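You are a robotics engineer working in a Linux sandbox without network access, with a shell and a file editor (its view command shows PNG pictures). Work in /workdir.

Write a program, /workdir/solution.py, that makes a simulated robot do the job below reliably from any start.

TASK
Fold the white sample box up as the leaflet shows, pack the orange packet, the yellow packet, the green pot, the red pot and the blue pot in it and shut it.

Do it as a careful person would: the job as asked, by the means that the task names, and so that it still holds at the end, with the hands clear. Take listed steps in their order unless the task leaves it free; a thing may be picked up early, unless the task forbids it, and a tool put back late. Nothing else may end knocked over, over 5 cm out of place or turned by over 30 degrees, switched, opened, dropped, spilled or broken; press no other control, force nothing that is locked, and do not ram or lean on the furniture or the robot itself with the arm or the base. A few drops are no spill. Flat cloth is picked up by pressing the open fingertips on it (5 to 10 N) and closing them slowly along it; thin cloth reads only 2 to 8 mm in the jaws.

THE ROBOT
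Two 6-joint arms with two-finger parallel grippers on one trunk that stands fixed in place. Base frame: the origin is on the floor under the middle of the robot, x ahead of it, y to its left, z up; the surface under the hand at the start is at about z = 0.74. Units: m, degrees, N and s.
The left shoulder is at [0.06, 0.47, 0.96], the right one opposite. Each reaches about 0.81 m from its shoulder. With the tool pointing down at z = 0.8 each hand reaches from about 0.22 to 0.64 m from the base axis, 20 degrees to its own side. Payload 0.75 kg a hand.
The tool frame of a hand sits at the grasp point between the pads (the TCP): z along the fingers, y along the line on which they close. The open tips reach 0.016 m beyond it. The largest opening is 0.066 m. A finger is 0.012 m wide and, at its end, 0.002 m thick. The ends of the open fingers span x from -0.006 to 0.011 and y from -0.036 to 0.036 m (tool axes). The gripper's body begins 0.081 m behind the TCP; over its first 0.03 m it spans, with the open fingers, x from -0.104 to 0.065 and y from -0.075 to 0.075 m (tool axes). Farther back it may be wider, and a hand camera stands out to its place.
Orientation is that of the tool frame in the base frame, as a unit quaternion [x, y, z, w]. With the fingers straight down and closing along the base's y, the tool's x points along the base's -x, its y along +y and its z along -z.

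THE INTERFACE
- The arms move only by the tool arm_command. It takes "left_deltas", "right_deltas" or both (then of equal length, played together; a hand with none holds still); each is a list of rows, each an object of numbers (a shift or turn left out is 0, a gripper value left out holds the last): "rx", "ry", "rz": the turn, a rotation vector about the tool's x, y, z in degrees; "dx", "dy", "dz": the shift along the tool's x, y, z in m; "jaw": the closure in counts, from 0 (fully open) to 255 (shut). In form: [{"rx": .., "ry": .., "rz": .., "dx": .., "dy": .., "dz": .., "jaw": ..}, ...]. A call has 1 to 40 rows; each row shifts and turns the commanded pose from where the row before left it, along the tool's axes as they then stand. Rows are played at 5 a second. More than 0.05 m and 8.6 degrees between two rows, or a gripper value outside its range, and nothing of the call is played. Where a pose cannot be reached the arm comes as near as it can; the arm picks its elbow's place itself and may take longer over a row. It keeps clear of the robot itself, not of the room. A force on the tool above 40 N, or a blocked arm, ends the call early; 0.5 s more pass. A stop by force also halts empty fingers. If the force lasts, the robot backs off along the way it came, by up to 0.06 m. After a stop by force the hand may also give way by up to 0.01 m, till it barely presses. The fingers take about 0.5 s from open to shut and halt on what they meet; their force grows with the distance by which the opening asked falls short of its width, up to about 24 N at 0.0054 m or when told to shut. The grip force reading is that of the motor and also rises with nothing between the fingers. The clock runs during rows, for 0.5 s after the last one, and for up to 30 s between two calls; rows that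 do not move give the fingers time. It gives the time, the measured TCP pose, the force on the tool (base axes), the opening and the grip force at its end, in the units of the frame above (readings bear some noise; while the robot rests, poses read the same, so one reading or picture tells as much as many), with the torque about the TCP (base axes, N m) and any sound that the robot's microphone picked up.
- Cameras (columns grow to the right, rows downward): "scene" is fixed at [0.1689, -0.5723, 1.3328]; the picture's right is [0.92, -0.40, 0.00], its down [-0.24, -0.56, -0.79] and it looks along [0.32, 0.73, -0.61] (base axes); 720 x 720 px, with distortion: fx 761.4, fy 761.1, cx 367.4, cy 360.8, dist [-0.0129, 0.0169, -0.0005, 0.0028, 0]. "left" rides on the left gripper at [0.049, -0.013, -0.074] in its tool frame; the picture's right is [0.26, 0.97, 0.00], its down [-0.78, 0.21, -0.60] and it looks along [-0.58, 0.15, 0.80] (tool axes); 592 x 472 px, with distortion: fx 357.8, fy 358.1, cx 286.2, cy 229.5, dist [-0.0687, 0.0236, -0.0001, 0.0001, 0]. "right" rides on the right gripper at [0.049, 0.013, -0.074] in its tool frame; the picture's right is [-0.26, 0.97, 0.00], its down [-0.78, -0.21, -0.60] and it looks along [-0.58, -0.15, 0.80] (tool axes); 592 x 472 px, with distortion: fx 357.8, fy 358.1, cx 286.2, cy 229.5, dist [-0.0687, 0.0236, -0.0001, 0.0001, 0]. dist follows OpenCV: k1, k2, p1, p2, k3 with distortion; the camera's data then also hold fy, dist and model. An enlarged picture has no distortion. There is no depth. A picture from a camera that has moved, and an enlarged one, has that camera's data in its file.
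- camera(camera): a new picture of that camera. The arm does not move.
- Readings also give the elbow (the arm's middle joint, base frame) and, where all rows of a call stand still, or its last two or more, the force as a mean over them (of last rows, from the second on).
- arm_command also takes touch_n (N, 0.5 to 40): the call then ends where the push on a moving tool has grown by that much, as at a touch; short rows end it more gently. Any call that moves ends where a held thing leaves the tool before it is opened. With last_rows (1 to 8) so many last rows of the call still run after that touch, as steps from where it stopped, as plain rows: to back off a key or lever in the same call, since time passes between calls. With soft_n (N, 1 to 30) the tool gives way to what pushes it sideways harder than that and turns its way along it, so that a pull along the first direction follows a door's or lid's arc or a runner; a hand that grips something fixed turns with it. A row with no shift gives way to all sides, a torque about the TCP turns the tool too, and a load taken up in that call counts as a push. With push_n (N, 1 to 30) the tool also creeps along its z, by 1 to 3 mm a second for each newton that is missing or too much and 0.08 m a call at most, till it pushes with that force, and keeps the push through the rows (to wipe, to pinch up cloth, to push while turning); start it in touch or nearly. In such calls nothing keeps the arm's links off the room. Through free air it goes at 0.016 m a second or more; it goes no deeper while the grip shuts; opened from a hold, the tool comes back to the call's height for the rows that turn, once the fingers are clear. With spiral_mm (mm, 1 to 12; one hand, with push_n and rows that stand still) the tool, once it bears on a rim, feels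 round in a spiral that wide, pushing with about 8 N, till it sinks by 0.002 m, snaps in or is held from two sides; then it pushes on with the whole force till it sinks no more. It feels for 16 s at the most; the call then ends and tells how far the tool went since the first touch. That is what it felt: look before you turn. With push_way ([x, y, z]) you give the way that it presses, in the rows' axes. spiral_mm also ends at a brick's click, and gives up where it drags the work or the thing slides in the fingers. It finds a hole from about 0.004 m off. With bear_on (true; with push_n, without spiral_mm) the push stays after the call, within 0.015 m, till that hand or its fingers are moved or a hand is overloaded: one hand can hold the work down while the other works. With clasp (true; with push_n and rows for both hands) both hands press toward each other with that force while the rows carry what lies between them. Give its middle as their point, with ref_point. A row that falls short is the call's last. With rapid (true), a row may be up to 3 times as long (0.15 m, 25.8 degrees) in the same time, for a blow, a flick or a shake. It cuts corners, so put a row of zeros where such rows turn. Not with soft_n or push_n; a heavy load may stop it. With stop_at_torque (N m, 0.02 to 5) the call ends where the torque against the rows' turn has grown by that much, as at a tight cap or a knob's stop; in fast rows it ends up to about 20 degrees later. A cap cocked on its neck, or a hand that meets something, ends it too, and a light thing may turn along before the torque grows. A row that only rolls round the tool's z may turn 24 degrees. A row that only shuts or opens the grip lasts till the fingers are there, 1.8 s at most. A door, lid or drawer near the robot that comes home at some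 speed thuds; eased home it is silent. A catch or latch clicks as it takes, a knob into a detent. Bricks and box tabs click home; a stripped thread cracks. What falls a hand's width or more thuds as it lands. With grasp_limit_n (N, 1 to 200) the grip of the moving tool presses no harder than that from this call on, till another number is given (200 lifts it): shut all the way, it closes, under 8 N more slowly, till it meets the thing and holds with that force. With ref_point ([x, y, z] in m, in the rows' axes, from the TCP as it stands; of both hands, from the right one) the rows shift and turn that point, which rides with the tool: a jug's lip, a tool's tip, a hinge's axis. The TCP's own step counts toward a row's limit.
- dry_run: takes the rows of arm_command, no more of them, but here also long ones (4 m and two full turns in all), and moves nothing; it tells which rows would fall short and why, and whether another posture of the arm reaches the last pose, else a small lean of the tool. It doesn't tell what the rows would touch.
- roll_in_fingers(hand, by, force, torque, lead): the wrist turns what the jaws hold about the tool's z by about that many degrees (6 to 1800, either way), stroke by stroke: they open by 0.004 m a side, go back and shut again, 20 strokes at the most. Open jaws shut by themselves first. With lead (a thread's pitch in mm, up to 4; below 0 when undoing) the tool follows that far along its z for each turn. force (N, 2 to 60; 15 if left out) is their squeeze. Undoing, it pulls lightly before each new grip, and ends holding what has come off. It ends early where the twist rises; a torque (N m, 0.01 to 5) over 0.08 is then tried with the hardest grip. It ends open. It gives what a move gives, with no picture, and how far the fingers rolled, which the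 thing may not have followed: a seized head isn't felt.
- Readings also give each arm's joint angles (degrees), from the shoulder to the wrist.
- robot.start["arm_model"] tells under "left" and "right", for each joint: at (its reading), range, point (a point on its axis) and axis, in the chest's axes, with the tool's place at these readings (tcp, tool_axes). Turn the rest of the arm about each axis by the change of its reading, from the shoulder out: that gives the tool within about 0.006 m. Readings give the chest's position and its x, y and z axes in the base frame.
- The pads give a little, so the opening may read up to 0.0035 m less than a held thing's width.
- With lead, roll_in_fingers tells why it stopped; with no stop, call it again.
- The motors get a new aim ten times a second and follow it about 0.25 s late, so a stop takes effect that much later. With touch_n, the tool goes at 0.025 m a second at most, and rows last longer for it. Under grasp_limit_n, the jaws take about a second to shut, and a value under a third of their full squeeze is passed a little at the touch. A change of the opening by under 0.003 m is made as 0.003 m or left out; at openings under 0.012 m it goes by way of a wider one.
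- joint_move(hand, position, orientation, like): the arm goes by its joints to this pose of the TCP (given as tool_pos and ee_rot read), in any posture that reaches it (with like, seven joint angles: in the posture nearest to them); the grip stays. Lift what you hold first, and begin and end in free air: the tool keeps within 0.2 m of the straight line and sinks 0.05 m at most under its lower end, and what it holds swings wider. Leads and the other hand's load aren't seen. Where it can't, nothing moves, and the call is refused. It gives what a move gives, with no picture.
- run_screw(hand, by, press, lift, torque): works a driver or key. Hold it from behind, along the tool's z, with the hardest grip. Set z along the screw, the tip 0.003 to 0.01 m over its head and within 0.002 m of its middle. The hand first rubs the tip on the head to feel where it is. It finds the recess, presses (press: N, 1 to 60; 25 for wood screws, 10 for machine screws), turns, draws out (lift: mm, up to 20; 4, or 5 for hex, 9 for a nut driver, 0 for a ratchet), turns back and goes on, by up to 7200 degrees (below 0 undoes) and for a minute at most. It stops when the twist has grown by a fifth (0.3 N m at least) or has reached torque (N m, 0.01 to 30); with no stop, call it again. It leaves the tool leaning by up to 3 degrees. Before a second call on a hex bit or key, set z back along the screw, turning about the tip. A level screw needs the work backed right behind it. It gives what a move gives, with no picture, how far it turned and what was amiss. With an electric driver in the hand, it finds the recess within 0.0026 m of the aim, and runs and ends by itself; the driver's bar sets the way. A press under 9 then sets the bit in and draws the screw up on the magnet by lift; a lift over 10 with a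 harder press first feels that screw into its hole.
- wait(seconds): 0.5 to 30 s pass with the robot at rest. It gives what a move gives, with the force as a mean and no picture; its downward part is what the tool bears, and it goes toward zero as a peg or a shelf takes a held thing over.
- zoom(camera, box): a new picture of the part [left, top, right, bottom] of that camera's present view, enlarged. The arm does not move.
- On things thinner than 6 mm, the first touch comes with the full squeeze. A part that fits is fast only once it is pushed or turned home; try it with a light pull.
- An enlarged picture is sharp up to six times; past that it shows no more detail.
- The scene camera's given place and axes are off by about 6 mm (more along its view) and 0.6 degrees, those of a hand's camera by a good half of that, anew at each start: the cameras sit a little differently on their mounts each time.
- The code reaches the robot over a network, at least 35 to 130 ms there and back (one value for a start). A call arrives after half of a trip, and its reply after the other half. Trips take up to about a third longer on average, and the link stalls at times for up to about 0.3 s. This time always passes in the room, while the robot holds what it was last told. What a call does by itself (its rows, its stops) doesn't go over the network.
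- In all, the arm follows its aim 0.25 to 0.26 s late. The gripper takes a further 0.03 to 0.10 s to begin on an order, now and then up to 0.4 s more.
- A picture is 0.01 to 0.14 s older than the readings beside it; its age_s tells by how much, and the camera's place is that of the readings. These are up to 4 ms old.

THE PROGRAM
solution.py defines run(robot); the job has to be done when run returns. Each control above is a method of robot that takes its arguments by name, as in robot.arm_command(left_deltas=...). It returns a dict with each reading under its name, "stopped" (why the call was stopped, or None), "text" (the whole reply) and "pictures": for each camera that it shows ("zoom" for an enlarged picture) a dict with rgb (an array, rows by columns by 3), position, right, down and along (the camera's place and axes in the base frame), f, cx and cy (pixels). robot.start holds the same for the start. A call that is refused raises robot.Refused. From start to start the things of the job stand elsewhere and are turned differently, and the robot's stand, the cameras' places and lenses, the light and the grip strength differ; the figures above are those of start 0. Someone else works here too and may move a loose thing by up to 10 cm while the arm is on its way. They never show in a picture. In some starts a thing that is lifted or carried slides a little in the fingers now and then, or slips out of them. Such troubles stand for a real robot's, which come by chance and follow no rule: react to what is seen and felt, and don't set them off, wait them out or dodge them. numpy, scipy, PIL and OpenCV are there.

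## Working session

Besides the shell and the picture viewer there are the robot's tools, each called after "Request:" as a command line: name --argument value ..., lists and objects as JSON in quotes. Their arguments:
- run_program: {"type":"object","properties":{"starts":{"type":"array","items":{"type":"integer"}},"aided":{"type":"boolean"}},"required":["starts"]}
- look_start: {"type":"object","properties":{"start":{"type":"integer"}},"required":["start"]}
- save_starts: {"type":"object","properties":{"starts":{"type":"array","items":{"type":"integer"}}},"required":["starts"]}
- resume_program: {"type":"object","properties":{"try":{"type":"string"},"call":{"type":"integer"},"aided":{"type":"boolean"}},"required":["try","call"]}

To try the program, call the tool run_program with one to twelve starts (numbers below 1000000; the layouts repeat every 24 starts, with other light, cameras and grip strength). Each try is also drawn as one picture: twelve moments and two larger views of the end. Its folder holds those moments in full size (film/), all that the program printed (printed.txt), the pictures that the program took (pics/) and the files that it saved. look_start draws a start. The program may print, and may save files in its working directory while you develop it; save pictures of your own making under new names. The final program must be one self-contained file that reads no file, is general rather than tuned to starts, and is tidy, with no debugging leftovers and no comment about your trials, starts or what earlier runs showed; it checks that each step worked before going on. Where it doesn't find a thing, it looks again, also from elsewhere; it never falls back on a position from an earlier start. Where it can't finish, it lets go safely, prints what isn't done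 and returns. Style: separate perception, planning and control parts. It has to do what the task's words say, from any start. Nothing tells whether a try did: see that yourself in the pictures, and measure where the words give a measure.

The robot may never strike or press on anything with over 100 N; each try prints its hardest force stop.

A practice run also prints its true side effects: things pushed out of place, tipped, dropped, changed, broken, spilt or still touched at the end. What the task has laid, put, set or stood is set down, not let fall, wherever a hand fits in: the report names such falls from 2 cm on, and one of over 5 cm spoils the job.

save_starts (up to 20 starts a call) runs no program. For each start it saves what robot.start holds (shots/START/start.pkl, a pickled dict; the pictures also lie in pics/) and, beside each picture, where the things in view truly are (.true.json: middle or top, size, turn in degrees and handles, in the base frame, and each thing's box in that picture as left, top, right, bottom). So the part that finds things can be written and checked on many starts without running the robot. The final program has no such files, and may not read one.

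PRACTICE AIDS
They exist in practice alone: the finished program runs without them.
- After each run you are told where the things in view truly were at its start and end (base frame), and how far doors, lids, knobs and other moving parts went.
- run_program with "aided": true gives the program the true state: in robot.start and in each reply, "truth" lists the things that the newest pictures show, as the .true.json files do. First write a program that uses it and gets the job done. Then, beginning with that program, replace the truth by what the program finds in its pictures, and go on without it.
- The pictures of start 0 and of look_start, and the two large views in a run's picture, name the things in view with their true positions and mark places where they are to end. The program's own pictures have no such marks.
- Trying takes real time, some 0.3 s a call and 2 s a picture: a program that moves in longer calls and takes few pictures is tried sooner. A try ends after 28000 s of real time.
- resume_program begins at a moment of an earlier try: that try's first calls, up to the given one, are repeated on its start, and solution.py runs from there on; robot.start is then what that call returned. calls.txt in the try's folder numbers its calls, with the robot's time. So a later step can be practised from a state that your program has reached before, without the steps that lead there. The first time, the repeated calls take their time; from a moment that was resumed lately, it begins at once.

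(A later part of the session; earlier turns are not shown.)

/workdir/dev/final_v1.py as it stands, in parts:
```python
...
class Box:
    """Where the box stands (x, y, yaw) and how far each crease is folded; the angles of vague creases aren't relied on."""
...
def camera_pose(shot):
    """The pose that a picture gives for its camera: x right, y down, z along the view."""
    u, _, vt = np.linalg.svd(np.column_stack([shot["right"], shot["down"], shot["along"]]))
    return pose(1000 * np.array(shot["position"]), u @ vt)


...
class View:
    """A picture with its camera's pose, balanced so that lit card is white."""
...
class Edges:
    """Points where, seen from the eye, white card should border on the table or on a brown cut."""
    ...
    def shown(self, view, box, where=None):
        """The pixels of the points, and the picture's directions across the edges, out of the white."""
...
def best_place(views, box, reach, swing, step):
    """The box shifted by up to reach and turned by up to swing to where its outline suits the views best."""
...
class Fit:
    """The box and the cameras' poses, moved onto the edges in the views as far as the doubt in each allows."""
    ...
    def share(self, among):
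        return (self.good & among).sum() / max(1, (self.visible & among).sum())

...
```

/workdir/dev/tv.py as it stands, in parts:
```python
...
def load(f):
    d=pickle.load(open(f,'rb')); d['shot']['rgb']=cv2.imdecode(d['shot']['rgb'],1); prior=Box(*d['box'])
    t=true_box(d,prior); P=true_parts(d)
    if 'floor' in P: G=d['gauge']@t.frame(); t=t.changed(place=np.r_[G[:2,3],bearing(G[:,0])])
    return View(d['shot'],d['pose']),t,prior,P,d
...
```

```bash
cd /workdir; cat p/30_see.py; cat p/70_job.py
```

```text
# =====================================================================================
# Perception
# =====================================================================================

def camera_pose(shot):
    """The pose that a picture gives for its camera: x right, y down, z along the view."""
    u, _, vt = np.linalg.svd(np.column_stack([shot["right"], shot["down"], shot["along"]]))
    return pose(1000 * np.array(shot["position"]), u @ vt)


def sample(image, pixels):
    flat = np.clip(pixels, -10, 2000).reshape(-1, 2).astype(np.float32)
    rows = np.pad(flat, ((0, -len(flat) % 1000 or 1000), (0, 0))).reshape(-1, 1000, 2)
    return cv2.remap(image, rows, None, cv2.INTER_LINEAR).ravel()[:len(flat)].reshape(pixels.shape[:-1])


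def disc(radius):
    return cv2.getStructuringElement(cv2.MORPH_ELLIPSE, (2 * int(radius) + 1,) * 2)


class View:
    """A picture with its camera's pose, balanced so that lit card is white."""

    def __init__(self, shot, where):
        self.pose = where
        self.shot = shot  #dev
        self.lens = np.array([[shot["f"], 0, shot["cx"]], [0, shot.get("fy", shot["f"]), shot["cy"]], [0, 0, 1.0]])
        self.distortion = np.array(shot.get("dist", np.zeros(5)), float)
        rgb = cv2.GaussianBlur(shot["rgb"].astype(np.float32), (0, 0), 0.7)
        pale = rgb[rgb.min(2) > 0.7 * rgb.max(2)]
        pale = pale if len(pale) else rgb.reshape(-1, 3)
        self.rgb = rgb / np.median(pale[pale.sum(1) >= np.percentile(pale.sum(1), 75)], axis=0)
        low, high = self.rgb.min(2), self.rgb.max(2) + 1e-3
        self.card = (low - 0.55 * high) / 0.45
        self.white = np.clip((low / high - 0.62) / 0.2, 0, 1)
        robot = cv2.morphologyEx(((high < 0.36) & (low > 0.68 * high) | (high < 0.2)).astype(np.uint8), cv2.MORPH_OPEN, disc(3))
        self.clear = 1 - cv2.dilate(robot, disc(4)).astype(np.float32)

    def project(self, points, where=None):
        local = apply(inv(self.pose if where is None else where), points)
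        x, y = (local[..., k] / np.maximum(local[..., 2], 1.0) for k in (0, 1))
        k1, k2, p1, p2, k3 = self.distortion
        r2 = np.minimum(x * x + y * y, 2)
        radial = 1 + r2 * (k1 + r2 * (k2 + r2 * k3))
        x, y = x * radial + 2 * p1 * x * y + p2 * (r2 + 2 * x * x), y * radial + p1 * (r2 + 2 * y * y) + 2 * p2 * x * y
        return np.stack([x, y], -1) * self.lens.diagonal()[:2] + self.lens[:2, 2]

    def ground(self, pixels, height):
        """The points at this height that the pixels show."""
        flat = cv2.undistortPoints(np.array(pixels, float).reshape(-1, 1, 2), self.lens, self.distortion)[:, 0]
        rays = np.c_[flat, np.ones(len(flat))] @ self.pose[:3, :3].T
        return self.pose[:3, 3] + rays * (height - self.pose[2, 3]) / np.minimum(rays[:, 2:], -1e-3)


# ------------------------------------------------------------------------ finding the box

def make_rims():
    """Rim points of all panels, their normals, their panels' numbers, and which lie on a cut edge."""
    rims = [panel.rim() for panel in PANELS.values()]
    points, normals = np.concatenate(rims).transpose(1, 0, 2)
    cut = np.all([panel.distance(points + normals) > 0 for panel in PANELS.values()], axis=0)
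    return points, normals, np.repeat(np.arange(len(rims)), [len(rim) for rim in rims]), cut


RIM_POINTS, RIM_NORMALS, RIM_PANEL, RIM_CUT = make_rims()


class Edges:
    """Points where, seen from the eye, white card should border on the table or on a brown cut."""

    def __init__(self, box, eye):
        sight = np.array([apply(inv(box.frame(name)), eye) for name in PANELS])[RIM_PANEL] - RIM_POINTS - CARD / 2 * Z
        sight /= np.linalg.norm(sight, axis=1, keepdims=True)
        face = np.outer(np.sign(sight[:, 2]), Z)
        cut = RIM_CUT * (sight * RIM_NORMALS).sum(1)
        along = np.cross(Z, RIM_NORMALS)
        sideways = np.cross(sight, along)
        sideways *= np.sign((sideways * (RIM_NORMALS - face * (cut > 0)[:, None])).sum(1, keepdims=True))
        sideways /= np.linalg.norm(sideways, axis=1, keepdims=True) + 1e-9
        near = [RIM_POINTS + CARD / 2 * (Z + np.where(RIM_CUT[:, None], face, sideways)), sideways, along]
        behind = [RIM_POINTS + CARD / 2 * (Z - face), -sideways, along]
        band = cut > 0.35
        self.local = np.concatenate([near, np.array(behind)[:, band]], axis=1)
        self.panel = np.r_[RIM_PANEL, RIM_PANEL[band]]
        points, sideways, _ = self.on(box)
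        own = np.arange(len(PANELS))[:, None] == self.panel
        inside, *outside = (box.depths(eye, points + shift * sideways) for shift in (-1.5, 2, 4.5))
        white = np.isfinite(inside).any(0) & (np.where(own, np.inf, inside).min(0) > 0.995)
        outside = np.where(own, np.inf, outside).min((0, 1))
        on_table = np.isinf(outside) & (np.arange(len(points)) < len(band))
        known = np.array([box.vague.isdisjoint(lineage(name)) for name in PANELS])[self.panel]
        keep = known & white & (on_table | np.r_[band, band[band]] & (outside > 0.995))
        self.local, self.panel, self.on_table = self.local[:, keep], self.panel[keep], on_table[keep]

    def on(self, box):
        """The points, the ways out of the white and the ways along the edges, in the base frame."""
        frames = np.array([box.frame(name) for name in PANELS])[self.panel]
        points, sideways, along = np.einsum("nij,knj->kni", frames[:, :3, :3], self.local)
        return points + frames[:, :3, 3], sideways, along

    def shown(self, view, box, where=None):
        """The pixels of the points, and the picture's directions across the edges, out of the white."""
        points, sideways, along = self.on(box)
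        pixels = view.project(points, where)
        ways = (view.project(points + along, where) - pixels)[:, ::-1] * [1, -1]
        ways *= np.sign(((view.project(points + sideways, where) - pixels) * ways).sum(1, keepdims=True))
        return pixels, ways / (np.linalg.norm(ways, axis=1, keepdims=True) + 1e-9)


def nearest_edges(view, pixels, ways, reach):
    """Where the white really ends, within reach of each pixel: which are found, which could be, and the offsets."""
    steps = np.arange(-reach - 2, reach + 2.01, 0.5)
    lines = pixels[:, None] + steps[:, None] * ways[:, None]
    level = sum(sample(view.card, lines + k * ways[:, None, ::-1] * [1, -1]) for k in (-1.5, 0, 1.5)) / 3
    clear = sample(view.clear, lines) > 0.99
    drop, usable = level[:, :-4] - level[:, 4:], clear[:, :-4] & clear[:, 4:] & (level[:, :-4] > 0.2)
    peak = np.zeros_like(usable)
    peak[:, 1:-1] = (drop[:, 1:-1] >= np.maximum(drop[:, 2:], drop[:, :-2])) & usable[:, 2:] & usable[:, :-2]
    merit = peak * np.minimum(drop / (np.abs(level[:, :-4]) + 0.15), 0.5) * (1 - 0.5 * np.abs(steps[2:-2]) / (reach + 1))
    k, i = np.clip(merit.argmax(1), 1, merit.shape[1] - 2), np.arange(len(pixels))
    fine = 0.25 * (drop[i, k + 1] - drop[i, k - 1]) / (2 * drop[i, k] - drop[i, k + 1] - drop[i, k - 1] + 1e-6)
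    return merit[i, k] > 0.12, clear[:, len(steps) // 2], steps[2:-2][k] + np.clip(fine, -0.5, 0.5)


def best_place(views, box, reach, swing, step):
    """The box shifted by up to reach and turned by up to swing to where its outline suits the views best."""
    shifts = np.arange(-reach, reach + 0.1, step)
    shifts = np.array([(x, y, 0) for x in shifts for y in shifts if np.hypot(x, y) <= reach + step / 2])
    yaws = np.linspace(-swing, swing, 2 * round(2 * swing / step) + 1)
    scores = np.zeros((len(yaws), len(shifts)))
    for view in views:
        edges = Edges(box, view.pose[:3, 3])
        some = np.flatnonzero(edges.on_table)[::3]
        slack = max(2, round(0.7 * step * view.lens[0, 0] / np.linalg.norm(view.pose[:3, 3] - box.frame()[:3, 3])))
        shrunk = cv2.erode(view.white, disc(slack))
        for k, yaw in enumerate(yaws):
            turned = box.changed(place=box.place + [0, 0, yaw])
            ways = edges.shown(view, turned)[1][some]
            pixels = view.project(edges.on(turned)[0][some] + shifts[:, None])
            inside, outside = pixels - (slack + 1) * ways, pixels + slack * ways
            contrast = np.maximum(sample(view.white, inside) - sample(shrunk, outside), 0)
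            scores[k] += ((contrast - 0.45) * sample(view.clear, inside) * sample(view.clear, outside)).sum(1)
    k, n = np.unravel_index((scores - 3 * (shifts**2).sum(1) / reach**2).argmax(), scores.shape)
    return box.changed(place=box.place + shifts[n] + [0, 0, yaws[k]])


def evidence(views, box, reach=2.5):
    """How strongly the edges in the views speak for this state of the box."""
    total = 0.0
    for view in views:
        edges = Edges(box, view.pose[:3, 3])
        pixels, ways = edges.shown(view, box)
        found, visible, offsets = nearest_edges(view, pixels, ways, reach)
        goes_on = np.min([sample(view.white, pixels + (offsets + k)[:, None] * ways) for k in (3, 7)], axis=0) * edges.on_table
        merit = np.where(edges.on_table, 1 - 1.3 * goes_on, 0.6) - 0.5 * (offsets / reach)**2
        total += np.where(found, merit, -np.where(edges.on_table, 1.0, 0.5))[visible].sum()
    return total


def best_angles(views, box, spans):
    """The box with these creases at the angles, within their spans, that suit the views best; and those left in doubt."""
    chains, doubtful = {}, set()
    for name in spans:
        chains.setdefault(next((c for c in CHAINS if name in c), name), []).append(name)
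    for names in chains.values():
        step = 2.5 * len(names)
        options = np.array(list(itertools.product(*(np.arange(spans[name][0], spans[name][1] + 0.1, step) for name in names))))
        scores = np.array([evidence(views, box.changed(dict(zip(names, angles))), step) for angles in options])
        best = options[scores.argmax()]
        apart = np.abs(np.cumsum(options - best, axis=1)).max(1)
        if np.any(scores > scores.max() - np.clip(apart - 8 - step, 0, 10)):
            doubtful.update(names)
        box = box.changed(dict(zip(names, best)))
    return box, doubtful


class Fit:
    """The box and the cameras' poses, moved onto the edges in the views as far as the doubt in each allows."""

    def __init__(self, views, box, place_doubt, camera_doubt, angle_doubts, reaches):
        doubts = np.r_[np.tile(np.repeat(camera_doubt, 3), len(views)), place_doubt, list(angle_doubts.values())]

        def state(x):
            cameras, place, changes = np.split(x * doubts, [6 * len(views), 6 * len(views) + 3])
            angles = {name: box.angles[name] + change for name, change in zip(angle_doubts, changes)}
            return box.changed(angles, box.place + place), [v.pose @ twist(c) for v, c in zip(views, cameras.reshape(-1, 6))]

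        def misses(x):
            moved, poses = state(x)
            projected = np.concatenate([v.project(e.on(moved)[0], where) for v, e, where in zip(views, edges, poses)])
            return ((projected - pixels) * ways).sum(1) - offsets

        x = np.zeros(len(doubts))
        for reach in reaches:
            moved, poses = state(x)
            edges = [Edges(moved, where[:3, 3]) for where in poses]
            shown = [e.shown(v, moved, where) for v, e, where in zip(views, edges, poses)]
            pixels, ways = map(np.concatenate, zip(*shown))
            found, visible, offsets = map(np.concatenate, zip(*(nearest_edges(v, *s, reach) for v, s in zip(views, shown))))
            miss = -offsets
            J = np.column_stack([(misses(x + 1e-3 * e) - miss) / 1e-3 for e in np.eye(len(x))])
            for _ in range(4):
                weights = found / (1 + (miss / max(0.6, reach / 4))**2) / 3
                information = J.T @ (weights[:, None] * J) + np.eye(len(x))
                step = -np.linalg.solve(information, J.T @ (weights * miss) + x)
                x, miss = x + step, miss + J @ step
        self.box, self.poses = state(x)
        self.covariance = np.linalg.inv(information) * np.outer(doubts, doubts)
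        self.spread = dict(zip(angle_doubts, np.sqrt(self.covariance.diagonal()[6 * len(views) + 3:])))
        self.panel, self.visible = np.concatenate([e.panel for e in edges]), visible
        self.good = found & (np.abs(miss) < 1.5)
        self.on_table = np.concatenate([e.on_table for e in edges])
        self.debug = pixels  #dev

    def share(self, among):
        return (self.good & among).sum() / max(1, (self.visible & among).sum())

    def shows_box(self):
        return self.good.sum() >= 60 and self.share(self.on_table) > 0.68

    def shows(self, crease):
        """Whether the angle of that crease rests on enough edges."""
        among = np.isin(self.panel, [k for k, name in enumerate(PANELS) if crease in lineage(name)])
        return (self.good & among).sum() >= 12 and self.share(among) > 0.5 and self.spread[crease] < 3.5


def track(views, box, spans, reach=24, swing=6, step=4):
    """Follows the box into new views from the hands; spans tells which creases may have changed, and how far.

    Gives the fit and the creases among those that the views leave in doubt.
    """
    box = best_place(views, Box(box.place, box.angles, box.vague | set(spans)), reach, swing, step)
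    box = Fit(views, box, (6, 6, 2), (0.7, 0.15), {}, (2 * step, 6, 3)).box
    box, doubtful = best_angles(views, box, spans)
    folded = [name for name in CREASES if abs(box.angles[name]) > 4 or PANELS[name].parent in spans]
    doubts = {name: 1.5 for name in folded if name not in box.vague} | dict.fromkeys(spans, 5)
    fit = Fit(views, box, (4, 4, 1.5), (0.7, 0.15), doubts, (5, 3, 2))
    return fit, doubtful | {name for name in spans if not fit.shows(name)}

# =====================================================================================
# The job
# =====================================================================================

class Job:
    """The steps of the leaflet. Each looks first, does what is still lacking, and looks again."""

    def __init__(self, robot):
        self.body = Body(robot)
        self.box, self.place = None, None
        self.unsure = {}  # creases that were worked on since the last look, each with the span it may lie in
        self.items = {}
        self.stowed = set()  # items that were set down in the box, and were seen to lie well there

    def steps(self):
        return [("find the blank", self.survey), ("fold up the far side", self.fold_far_side),
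                ("make room", self.make_room), ("fold up the near side", self.fold_near_side),
                ("fold in the back ears", self.fold_back_ears), ("fold in the front ears", self.fold_front_ears),
                ("fold and lock the front wall", self.lock_front), ("fold up the wings and the flap", self.fold_lid_edges),
                ("draw the box near", self.draw_near), ("pack the packets and the pots", self.pack), ("shut the lid", self.shut)]

    @property
    def locked(self):
        return self.body.clicks >= 2

    # ---------------------------------------------------------------------------- looking
< truncated lines 266-360 >
...nt - 5:
                return
            tolerances = (16, 6) if angle >= 7 else (5, 2) if name.startswith("near") else (8, 6)
            if name != "far side" and self.bring_to_place(*tolerances, self.place_for(hand, name)):
                continue
            fold = Fold(self.body[hand], plan_fold(self.box, name, [hand], self.items.values())[0], PANELS[name].depth, max(angle, 0))
            print(name, hand, 'along %d lean %d' % (fold.straddle.along, fold.straddle.lean))  #dev
            if angle < 7:
                self.unsure[name] = (-5, 30)
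                fold.prise(*next(prisings))
            elif angle < 30:
                self.unsure[name] = (angle - 15, 75)
                fold.roll_up()
            else:
                self.unsure[name] = (angle - 15, 110)
                overfold = overfold + want - angle if overfold and angle > 55 else want / 0.65 + 11
                fold.press_over(min(overfold, most))
        raise Setback(f"the {name} does not stay up")

    def fold_far_side(self):
        self.search(HUES)
        distance = plan_pull(self.box, self.items.values()) if self.box.angles["far side"] < 7 else 0
        if distance:
            self.park("right")
            pull(self.body["left"], self.box, distance)
            self.box = self.box.changed(place=self.box.place - [distance, 0, 0])
        self.fold_up("far side", 82, HANDS)

    def make_room(self):
        """Moves items off the work place, and slides the box there."""
        place = self.place_for("left", "near side")
        for _ in range(12):
            item = max(self.items.values(), key=lambda item: item.point[0] if overlap(item, place) > 0 else 0)
            if overlap(item, place) <= 0:
                self.bring_to_place(5, 2, place)
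                return
            spot = spot_aside(item, place, self.others(item.name))
            self.carry(plan_shifting(item, self.box, self.others(item.name), dict.fromkeys(HANDS, [spot])), 10)
        raise Setback("the work place does not get clear")

    def bring_to_place(self, tolerance, askew, place=None):
        """Slides the box to a place, by default the work place, unless it is near enough. Tells whether it was moved."""
        place = self.place if place is None else place
        for hauls in range(6):
            if np.linalg.norm(self.box.place[:2] - place[:2]) < tolerance and abs(self.box.place[2] - place[2]) < askew:
                return hauls > 0
            hand = plan_haul(self.box, place)[0].hand
            self.park(OTHER[hand])
            self.look(hand, *crease_watch(hand, "far side"))
            start, end, reached = plan_haul(self.box, place)
            print('haul', start.hand, start.along, start.lean, self.box.place, reached, place)  #dev
            self.park(OTHER[start.hand])
            self.unsure["far side"] = (55, 110)
            haul(self.body[start.hand], self.box, start, end)
            self.box = self.box.changed(place=reached)
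            self.look(start.hand, *crease_watch(start.hand, "far side"))
        raise Setback("the box does not come to the work place")

    def fold_near_side(self):
        self.fold_up("near side", 82, ["left"])
        if self.box.angles["far side"] < 76:
            self.fold_up("far side", 82, HANDS)

    def fold_ear(self, hand, name, want, top, dwell, pin):
        """One hand swings an ear in, while the other holds the box down."""
        arm, holder = self.body[hand], self.body[OTHER[hand]]
        watch = (0, 190 * OWN_SIDE[hand], 0), (0, 90 * OWN_SIDE[hand], 20)
        for stroke in range(5):
            if self.box.angles[name] >= want and name not in self.unsure:
                return holder.lift_off() if holder.push.any() else None
            if not holder.push.any():
                self.bring_to_place(12, 5, ear_place(hand, self.box, name, self.place))
                self.park(holder.hand)
                self.look(hand, *watch)
                if self.box.angles[name] >= want:
                    return
                holder.pin(self.box.frame() @ pin, OPEN)
                say(holder, 'pin', self.box.frame())  #dev
            angle = self.box.angles[name]
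            self.unsure[name] = (angle - 20, 120)
            swing_ear(arm, self.box, name, top + 4 * stroke, dwell)
            self.look(hand, *watch)
        raise Setback(f"the {name} does not stay in")

    def fold_back_ears(self):
        v = 110 if self.box.angles["front wall"] < 10 else 25
        for name in ("near back ear", "far back ear"):
            self.fold_ear("right", name, 85, 153, 25, tool_at([0, v, CARD], pointing_down(90, 20, -90)))

    def fold_front_ears(self):
        for name in ("far front ear", "near front ear"):
            self.fold_ear("left", name, 58, 122, 3, tool_at([0, -135, CARD], pointing_down(-90, 20, 90)))

    def look_at_front(self):
        """Sees how the front's three creases stand. Tells whether the wall stands doubled."""
        watch = (0, 190, 0), (0, 90, 20)
        if sum(self.box.angles[name] for name in FRONT) > 255:
            try:
                self.look("left", *watch, least=2)
                return True
            except Setback:
                self.box = self.box.changed({name: 82 if name.endswith("side") else 74 for name in LOCKED})
                self.unsure |= {"front wall": (25, 70), "wall top": (45, 75), "inner wall": (0, 75)}
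        self.look("left", *watch, least=1 + (len(self.unsure) > 1))
        return False

    def lock_front(self):
        """Raises the front wall, rolls the inner wall down and presses its tabs home, till both have clicked."""
        arm, holder = self.body["left"], self.body["right"]
        self.park("right")
        for attempt in range(14):
            if self.locked:
                self.box, self.unsure = self.box.changed(LOCKED), {}
                return
            doubled = self.look_at_front()
            angles = [self.box.angles[name] for name in FRONT]
            if angles[0] < 25 and not holder.push.any() and self.bring_to_place(10, 6):
                continue
            edge = on_inner_wall(angles, PANELS["inner wall"].depth)
            if angles[0] < 20 and edge[1] < 15:
                fold = Fold(arm, Straddle("left", self.box.crease("wall top")), PANELS["wall top"].depth, 8 * (edge[1] > 3.5))
                self.unsure |= {"wall top": (-2.5, 50)}
                fold.roll_up() if fold.angle else fold.prise((0, 0.6, -0.6)[attempt % 3], 0, 31)
                continue
            if not doubled and not holder.push.any():
                holder.pin(self.box.frame() @ tool_at([0, -45, CARD], pointing_down(0, 40, 90)), 0, 23)
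                say(holder, 'pin', self.box.frame())  #dev
            if angles[0] < 25:
                self.unsure |= {"front wall": (0, 60), "wall top": (10, 70)}
                crease_front(arm, self.box)
                continue
            before, self.box = self.box, self.box.changed(LOCKED | {"wall top": 74, "inner wall": 105})
            if doubled:
                arm.come_down(Straddle("left", before.crease("front wall")).at(1, 8, 30, 0, 33), 33, 50)
            doubled = seat_tabs(arm, before) if doubled else roll_in(arm, before)
            if doubled and not self.locked:
                press_tabs_home(arm, before)
            if holder.push.any():
                holder.lift_off()
            self.park("right")
        raise Setback("the front wall does not lock")

    def fold_lid_edges(self):
        for name, want in (("near wing", 92), ("far wing", 92), ("flap", 70)):  # a springy flap keeps the lid shut
            self.fold_up(name, want, ["right"])
        self.unsure |= dict.fromkeys(("far back ear", "near back ear"), (60, 115))
        self.fold_back_ears()

    # ---------------------------------------------------------------------------- packing

    def look_closely(self, arm, item, overhead):
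        """Finds the item from the overhead pose or, as glare may hide its colour, from aside. The hand ends overhead."""
        self.items.pop(item.name, None)
        for goal in (overhead, *(view_of(arm.hand, item.point, swing) for swing in (0, 50, -50))):
            view = arm.view_from(goal)
            found = self.note_items(view).get(item.name) or (item if still_there(view, item) else None)
            if found:
                if goal is not overhead:
                    arm.travel(overhead)
                return found
        return None

    def carry(self, carry, height):
        """Takes an item, after a last look from close by, and sets it down where planned. Tells whether the plan held."""
        if carry is None:
            raise Setback("an item is out of reach")
        arm, item = self.body[carry.hand], carry.item
        print('carry', item.name, carry.hand, 'offset %d lean %d cost %.0f' % (carry.offset, carry.lean, carry.cost), item.point, '->', apply(inv(self.box.frame()), carry.goal.point), '%.0f' % wrap(carry.goal.yaw + carry.offset))  #dev
        self.park(OTHER[carry.hand])
        for last_look in (False, True):
            found = self.look_closely(arm, item, look_pose(carry.hand, carry.pose_at(item)))
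            if found is None:
                self.search([item.name])
                return False
            turned = 0 if item.round else (found.yaw - item.yaw + 90) % 180 - 90
            if np.linalg.norm(found.point - item.point) > 8 or abs(turned) > 8:
                return False
            carry.item = Item(item.name, found.point, item.yaw + turned)
            reach_for(arm, carry)
            view = arm.view()
            keep(view, 'hover', truth=self.body.reply.get('truth'), box=(self.box.place, self.box.angles))  #dev
            if last_look or still_there(view, carry.item):
                break
        self.items.pop(item.name, None)
        take(arm, carry)
        deliver(arm, carry, height)
        self.items[item.name] = carry.goal
        if packed(self.box, carry.goal):
            self.stowed.add(item.name)
        return True

    def look_inside(self):
        """Sees where the items in the box lie; those that are not seen there count as not found."""
        missing = set(self.stowed)
        self.park("right")
        for eye in ((0, 70, 0), (-70, 20, 0), (50, 60, 0)):
            missing -= set(self.note_items(self.look("left", eye, (0, 0, 0))))
            if not missing:
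                break
        self.items = {name: item for name, item in self.items.items() if name not in missing}
        self.stowed = {name for name in self.stowed - missing if packed(self.box, self.items[name], -2)}

    def draw_near(self):
        self.place[0] = PACKING_X
        self.bring_to_place(6, 2.5)
        self.items = {}

    def pack(self):
        self.look_inside()
        for _ in range(24):
            if len(self.stowed) == len(HUES):
                return
            self.search(HUES)
            if self.carry(plan_next_carry(self.box, self.items.values(), self.stowed), 60):
                self.look_inside()
        raise Setback("the items do not all get into the box")

    # --------------------------------------------------------------------------- shutting

    def look_at_lid(self):
        """Sees how the lid stands. After it was pushed over, goods in sight tell that it has sprung open."""
        if self.box.angles["back wall"] < 45:
            self.park("left")
            return self.look("right", (-110, -140, 0), (0, -150, 20))
        self.park("right")
        self.body.wait(15)
        view = self.body["left"].view_from(viewpoint("left", *apply(self.box.frame(), [(-20, 140, 280), (0, 20, 20)])))
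        if any(item and packed(self.box, item, -30) for item in (find_item(view, name, self.box) for name in HUES)):
            self.box, self.unsure = Box(self.box.place, self.box.angles | SPRUNG, ["back wall"]), {}
            return self.look("left", (0, 190, 0), (0, 60, 20))
        self.box, self.unsure = self.box.changed(SHUT), {"back wall": (80, 90), "lid": (60, 95)}
        return self.look("left", (-120, 130, 0), (40, 20, 40), least=2)

    def shut(self):
        """Brings the lid over and tucks its flap in, till it is seen to stay down by itself."""
        left, right, pressed = self.body["left"], self.body["right"], False
        for _ in range(7):
            self.look_at_lid()
            box = self.box
            back, lid = (box.angles[name] for name in BACK)
            if pressed and back + lid > 177.5:
                return self.park("left")
            if back + lid > 168:
                self.park("left")
                right.come_down(on_lid(box, back, lid, 60, 40, 8), 50, 50)
            else:
                self.park("right")
                left.pin(from_front(box, 77, 51, 42, 8), 40, 24 if lid < 30 else 16)
                say(left, 'pin', self.box.frame())  #dev
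                if back < 12:
                    self.unsure |= {"back wall": (0, 45), "flap": (40, 105)}
                    crease_back(right, box)
                    left.lift_off()
                    continue
                self.box = box.changed(SPRUNG)
                bring_lid_over(right, box)
                tuck_flap(self.body, box)
            press_lid_home(right, box, 20)
            pressed = True
        raise Setback("the lid does not stay shut")

    # ------------------------------------------------------------------------- recovering

    def let_go(self):
        """Opens the fingers a little and lifts both hands clear."""
        for arm in self.body.arms.values():
            for _ in range(3):
                try:
                    height = max(0, TABLE + 150 - arm.goal[2, 3])
                    arm.leave(To(width=min(arm.opening + 12, OPEN), push=0, rows=3), within_reach(arm.hand, raised(arm.goal, height)),
                              speed=80, grip=FULL_GRIP)
                    break
                except Setback:
                    continue

    def attempt(self, step, tries=7):
        """Takes a step up again after a setback. Returns what kept it from being done, if anything."""
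        for _ in range(tries):
            try:
                step()
                return None
            except (Setback, ValueError, self.body.robot.Refused) as setback:
                trouble = str(setback)
                print(f"Setback: {trouble}.")
                print('SETBACK', self.body.calls, trouble[:200])  #dev
                dev_setback()  #dev
                self.let_go()
        return trouble


def run(robot):
    job = Job(robot)
    steps = job.steps()
    steps = dev_begin(job, steps)  #dev
    for number, (name, step) in enumerate(steps):
        trouble = job.attempt(step)
        if trouble:
            print(f"Stopped, because {trouble}. Not done: " + "; ".join(name for name, _ in steps[number:]))
            return
        print(f"Done: {name}.")
        dev_step(job, step)  #dev
    print("The box is folded, packed and shut.")
```

```bash
cd /workdir; ls runs/099_start116/pics | head -80; cat runs/099_start116/calls.txt | cut -c1-150; cat p/90_dev.py; ls dev
```

```text
000_left.json
000_left.png
000_right.json
000_right.png
000_scene.json
000_scene.png
005_left.json
005_left.png
007_left.json
007_left.png
010_left.json
010_left.png
012_left.json
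012_left.png
015_left.json
015_left.png
017_left.json
017_left.png
020_left.json
020_left.png
022_left.json
022_left.png
026_right.json
026_right.png
029_right.json
029_right.png
031_right.json
031_right.png
034_right.json
034_right.png
036_right.json
036_right.png
039_right.json
039_right.png
041_right.json
041_right.png
044_right.json
044_right.png
1 2.4 s arm_command
2 3.6 s arm_command
3 7.4 s arm_command
4 7.5 s camera
5 11.4 s arm_command
6 11.4 s camera
7 15.1 s arm_command
8 15.2 s camera
9 18.4 s arm_command
10 18.5 s camera
11 22.5 s arm_command
12 22.6 s camera
13 25.6 s arm_command
14 25.7 s camera
15 29.7 s arm_command
16 29.8 s camera
17 33.1 s arm_command
18 33.1 s camera
19 35.8 s arm_command
20 39.6 s arm_command
21 39.7 s camera
22 43.1 s arm_command
23 43.2 s camera
24 46.9 s arm_command
25 47.0 s camera
26 50.0 s arm_command
27 50.1 s camera
28 54.1 s arm_command
29 54.2 s camera
30 57.2 s arm_command
31 57.3 s camera
32 61.3 s arm_command
33 61.4 s camera
34 64.6 s arm_command
35 64.7 s camera
36 67.3 s arm_command

import pickle, json, os, sys, time, glob
np.set_printoptions(suppress=True,linewidth=200,precision=2)
TN={'left side':'far side','right side':'near side','left front ear':'far front ear','right front ear':'near front ear','left back ear':'far back ear','right back ear':'near back ear','lid flap':'flap','left lid wing':'far wing','right lid wing':'near wing'}
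SHORT={'far side':'SF','near side':'SN','far front ear':'EFF','near front ear':'ENF','far back ear':'EFB','near back ear':'ENB','front wall':'FW','wall top':'WT','inner wall':'IW','back wall':'BW','lid':'LID','flap':'FL','far wing':'WF','near wing':'WN'}
DEV=dict(n=0,gauge=np.eye(4),resume=None,stop=None,t0=time.time())
def debug_reply(b,name):
    extra=[l for l in b.reply['text'].split('\n') if not l.startswith(('t:','left_','right_','chest','stops so')) and 'joints allow' not in l]
    if extra and name=='arm_command' and not (len(extra)==1 and 'left the tool' in extra[0]): print('   TEXT',b.calls,[e[:200] for e in extra])
def true_parts(reply):
    return {TN.get(t['name'][17:],t['name'][17:]) or 'floor':t for t in reply.get('truth') or [] if t['name'].startswith('white sample box') and 'inside' not in t['name']}
def true_box(reply,prior):
    P=true_parts(reply); box=prior.changed({k:t['now'] for k,t in P.items() if 'now' in t})
    if 'floor' not in P: return box
    f=P['floor']; p0=np.array([f['centre'][0]*1000,f['centre'][1]*1000,wrap(f['yaw']-180)])
    PV={'lid':(0,-129.5),'flap':(0,-282.5),'front wall':(0,81.5),'back wall':(0,-81.5),'wall top':(0,129.6),'inner wall':(0,136.4),'far side':(101.5,0),'near side':(-101.5,0)}
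    def res(p):
        b=box.changed(place=p); out=[p-p0]
        for k,uv in PV.items():
            if k in P: out.append(apply(b.frame(k),[*uv,1.5])[:2]-np.array(P[k]['pivot'][:2])*1000)
        return np.concatenate(out)
    return box.changed(place=least_squares(res,p0).x)
def angles_text(reply):
    P=true_parts(reply); f=P.get('floor')
    tab=' tab%s'%on_inner_wall([P[k]['now'] for k in FRONT],50).round(1) if all(k in P for k in FRONT) and P['inner wall']['now']>60 and P['wall top']['now']<88 else ''
    return tab+' '.join('%s=%.0f'%(SHORT[k],t['now']) for k,t in P.items() if 'now' in t and abs(t['now'])>1.5)+(' @%.0f,%.0f,%.0f,%.0f'%(f['centre'][0]*1000,f['centre'][1]*1000,f['centre'][2]*1000-740,wrap(f['yaw']-180))+(' tilt%d'%f['tilt'] if f['tilt'] else '') if f else '')
def say(a,tag,F,side=0):
    R=F[:3,:3].T
    print('  . %-8s'%tag,a.hand[0],'tip',apply(inv(F)@a.pose,fingertip(side,a.opening)).round(1),'miss',(R@a.miss()).round(0),'F',(R@a.force).round(0),'w%.1f g%.0f'%(a.opening,a.grip),angles_text(a.body.reply))
def keep(view,tag,**k):
    DEV['n']+=1; name='%03d_%s'%(DEV['n'],tag); cv2.imwrite('s'+name+'.jpg',view.shot['rgb'][:,:,::-1])
    shot={k:v for k,v in view.shot.items()}; shot['rgb']=cv2.imencode('.png',shot['rgb'])[1]
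    pickle.dump(dict(shot=shot,pose=view.pose,gauge=DEV['gauge'],**k),open('v'+name+'.pkl','wb')); return name
def glance(a,tag,box):
    keep(a.view(),'g'+tag,truth=a.body.reply.get('truth'),box=(box.place,box.angles))
    for h in HANDS: say(a.body[h],tag,box.frame())
def gauge(job):
    if 'floor' in true_parts(job.body.robot.start):
        t=true_box(job.body.robot.start,job.box); DEV['gauge']=job.box.frame()@inv(t.frame()); print('gauge',job.box.place-t.place)
def seen(job,hand,views,fit,doubtful):
    r=job.body.reply; P=true_parts(r); t=true_box(r,fit.box); G=DEV['gauge']@t.frame(); tp=np.r_[G[:2,3],bearing(G[:,0])]
    name=keep(views[-1],'look',truth=r.get('truth'),box=(job.box.place,job.box.angles),unsure=dict(job.unsure),nviews=len(views))
    print('LOOK',name[:3],hand[0],'m%d'%DEV['mark'],fit.good.sum(),'%.2f'%fit.share(fit.on_table),'' if fit.shows_box() else 'LOST',fit.box.place.round(0),'err',(fit.box.place-tp).round(1) if 'floor' in P else '',
          ' '.join('%s%s=%.0f(%s)'%('*?'[k in doubtful] if k in job.unsure else '',SHORT[k],fit.box.angles[k],'%.0f'%t.angles[k] if k in P else '-') for k in CREASES if k in job.unsure or abs(fit.box.angles[k]-t.angles[k])>4))
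def seen_items(job,found,view):
    T={t['name']:t for t in job.body.reply.get('truth') or []}; out=[]
    name=keep(view,'items',truth=job.body.reply.get('truth'),box=(job.box.place,job.box.angles))
    for n,it in found.items():
        out.append('%s %s'%(n[0],it.point[:2].round(0))+(' err %s%s'%((it.point-apply(DEV['gauge'],1000*np.array(T[n]['centre'])))[:2].round(1),'' if it.round else ' %.0f'%(wrap(2*(it.yaw-T[n]['yaw']))/2)) if n in T else ''))
    print('  items',name[:3],' | '.join(out))
def dev_setback():
    DEV['setbacks']=DEV.get('setbacks',0)+1
    if DEV['setbacks']>DEV.get('most',5) or DEV['mark']>1350: raise RuntimeError('enough')
def dev_state(job):
    b=job.body
    return dict(arms={h:{k:v for k,v in b[h].__dict__.items() if k!='body'} for h in HANDS},calls=b.calls,clicks=b.clicks,box=(job.box.place,job.box.angles),place=job.place,unsure=job.unsure,gauge=DEV['gauge'],items={n:(i.point,i.yaw) for n,i in job.items.items()},stowed=job.stowed)
def dev_mark(job):
    if job.body.calls>1500: raise RuntimeError('too long')
    DEV['mark']=job.body.calls; pickle.dump(dev_state(job),open('m%d.%s.pkl'%(job.body.calls,DEV['last']),'wb'))
def dev_begin(job,steps):
    names=[s.__name__ for _,s in steps]; DEV['last']='none'
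    if DEV['resume']:
        c=[]
        for f in sorted(glob.glob('/workdir/runs/*/*.pkl')):
            name=os.path.basename(f).split('.')[-2]
            if name in names and f>'/workdir/runs/071':
                st=pickle.load(open(f,'rb')); c.append((round(sum(np.abs(st['arms'][h]['reading']-job.body[h].reading).sum() for h in HANDS),1),-len(c),f,name,st))
        d,_,f,name,st=min(c); print('resume',f,d); DEV['last']=name
        for h in HANDS: job.body[h].__dict__.update(st['arms'][h])
        job.body.calls=st['calls']; job.body.clicks=st['clicks']; job.box=Box(*st['box']); job.place=st['place']; job.place[1]=max(job.place[1],15); job.unsure=st['unsure']; DEV['gauge']=st['gauge']
        job.items={n:Item(n,*k) for n,k in st['items'].items()}
        job.stowed=st.get('stowed',set()); steps=steps[names.index(name)+1:]
    if DEV['stop']: steps=steps[:[s.__name__ for _,s in steps].index(DEV['stop'])+1]
    return steps
def dev_step(job,step):
    b=job.body; DEV['last']=step.__name__
    pickle.dump(dev_state(job),open(step.__name__+'.pkl','wb'))
    print('== DONE',step.__name__,'call',b.calls,'t %.0f real %.0f'%(b.reply.get('t',0),time.time()-DEV['t0']))
base.py
cal.py
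ctl.py
e1.py
e10.py
e11.py
e12.py
e13.py
e2.py
e3.py
e4.py
e5.py
e6.py
e7.py
e8.py
e9.py
ed.py
ends.py
final_v1.py
fit16.pkl
glare.py
layouts.pkl
lg.py
mk.sh
mkx.sh
mosaic.npy
pl.py
pp.py
pr.py
reach.py
sheet.py
sm.sh
t1.py
t2.py
t3.py
t4.py
t5.py
t6.py
t7.py
tk.sh
tv.py
util.py
vis.py
vo.py
x1.py
```

```bash
cd /workdir; cat runs/099_start116/pics/031_right.json; cat > dev/sv.py <<'E'
import json,sys,glob,os,cv2,numpy as np,runpy
S=runpy.run_path(sys.argv[2] if len(sys.argv)>2 else '/workdir/dev/final_v1.py'); globals().update({k:v for k,v in S.items() if not k.startswith('__')})
d=sys.argv[1]
def shot(f):
    j=json.load(open(f[:-3]+'json')); j['rgb']=cv2.imread(f)[:,:,::-1].copy(); return j
box=Box((375.5,145.4,-23.4)); ims=[]
for f in [x for x in sorted(glob.glob(d+'/pics/0*_*.png')) if not os.path.basename(x).startswith('000')]:
    s=shot(f); v=View(s,camera_pose(s)); 
    b=best_place([v],box,48,8,6); fit=Fit([v],b,[0.01]*3,(50,10),{},(24,16,10,6,3,2))
    print(os.path.basename(f),b.place,fit.good.sum(),'%.2f'%fit.share(fit.on_table),v.rgb.max((0,1)).round(2),'clear %.2f'%v.clear.mean())
    im=s['rgb'].copy(); w=np.dstack([(v.white*255*(0.4+0.6*v.clear)).astype(np.uint8)]*3)
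    for bb,where,c in ((box,v.pose,(255,0,0)),(fit.box,fit.poses[0],(0,255,0))):
        e=Edges(bb,where[:3,3])
        for p in e.shown(v,bb,where)[0]: cv2.circle(im,tuple(int(x) for x in p),1,c,-1)
    ims.append(np.hstack([im,w]))
sel=[ims[i] for i in (2,4,11,13,15,14)]
cv2.imwrite('/workdir/sv.jpg',np.vstack([np.hstack(sel[i:i+2]) for i in (0,2,4)])[:,:,::-1])
E
python3 dev/sv.py runs/099_start116
```

```text
{"position": [0.3818, -0.2703, 0.9675], "right": [-0.9204, -0.3656, -0.1386], "down": [-0.3623, 0.6644, 0.6537], "along": [-0.1469, 0.6518, -0.744], "f": 357.8, "cx": 286.2, "cy": 229.5, "fy": 358.1, "dist": [-0.0687, 0.0236, -0.0001, 0.0001, 0], "model": "radial", "age_s": 0.05}005_left.png [363.5         97.4        -18.06666667] 197 0.93 [1.39 1.36 1.34] clear 0.60
007_left.png [369.5        121.4        -18.06666667] 233 0.92 [1.26 1.18 1.19] clear 0.72
010_left.png [375.5        103.4        -18.06666667] 209 0.90 [1.26 1.18 1.18] clear 0.67
012_left.png [345.5 145.4 -15.4] 164 0.98 [1.27 1.21 1.22] clear 0.74
015_left.png [387.5        127.4        -18.06666667] 136 0.96 [1.27 1.19 1.21] clear 0.75
017_left.png [333.5        121.4        -18.06666667] 168 0.97 [1.32 1.25 1.25] clear 0.75
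020_left.png [417.5 133.4 -15.4] 183 0.90 [1.23 1.22 1.18] clear 0.74
022_left.png [357.5 115.4 -15.4] 103 0.91 [1.28 1.22 1.21] clear 0.75
026_right.png [393.5 133.4 -23.4] 302 0.99 [1.26 1.2  1.2 ] clear 0.56
029_right.png [393.5 145.4 -23.4] 242 0.96 [1.26 1.18 1.22] clear 0.61
031_right.png [381.5 139.4 -23.4] 193 0.92 [1.43 1.41 1.39] clear 0.58
034_right.png [393.5 187.4 -23.4] 184 0.97 [1.29 1.2  1.23] clear 0.66
036_right.png [381.5 133.4 -23.4] 210 0.95 [1.27 1.21 1.22] clear 0.70
039_right.png [375.5        145.4        -20.73333333] 73 0.96 [1.12 1.13 1.12] clear 0.67
041_right.png [369.5 121.4 -23.4] 229 0.98 [1.26 1.2  1.23] clear 0.68
044_right.png [387.5 139.4 -23.4] 91 0.95 [1.1 1.1 1.1] clear 0.69
```

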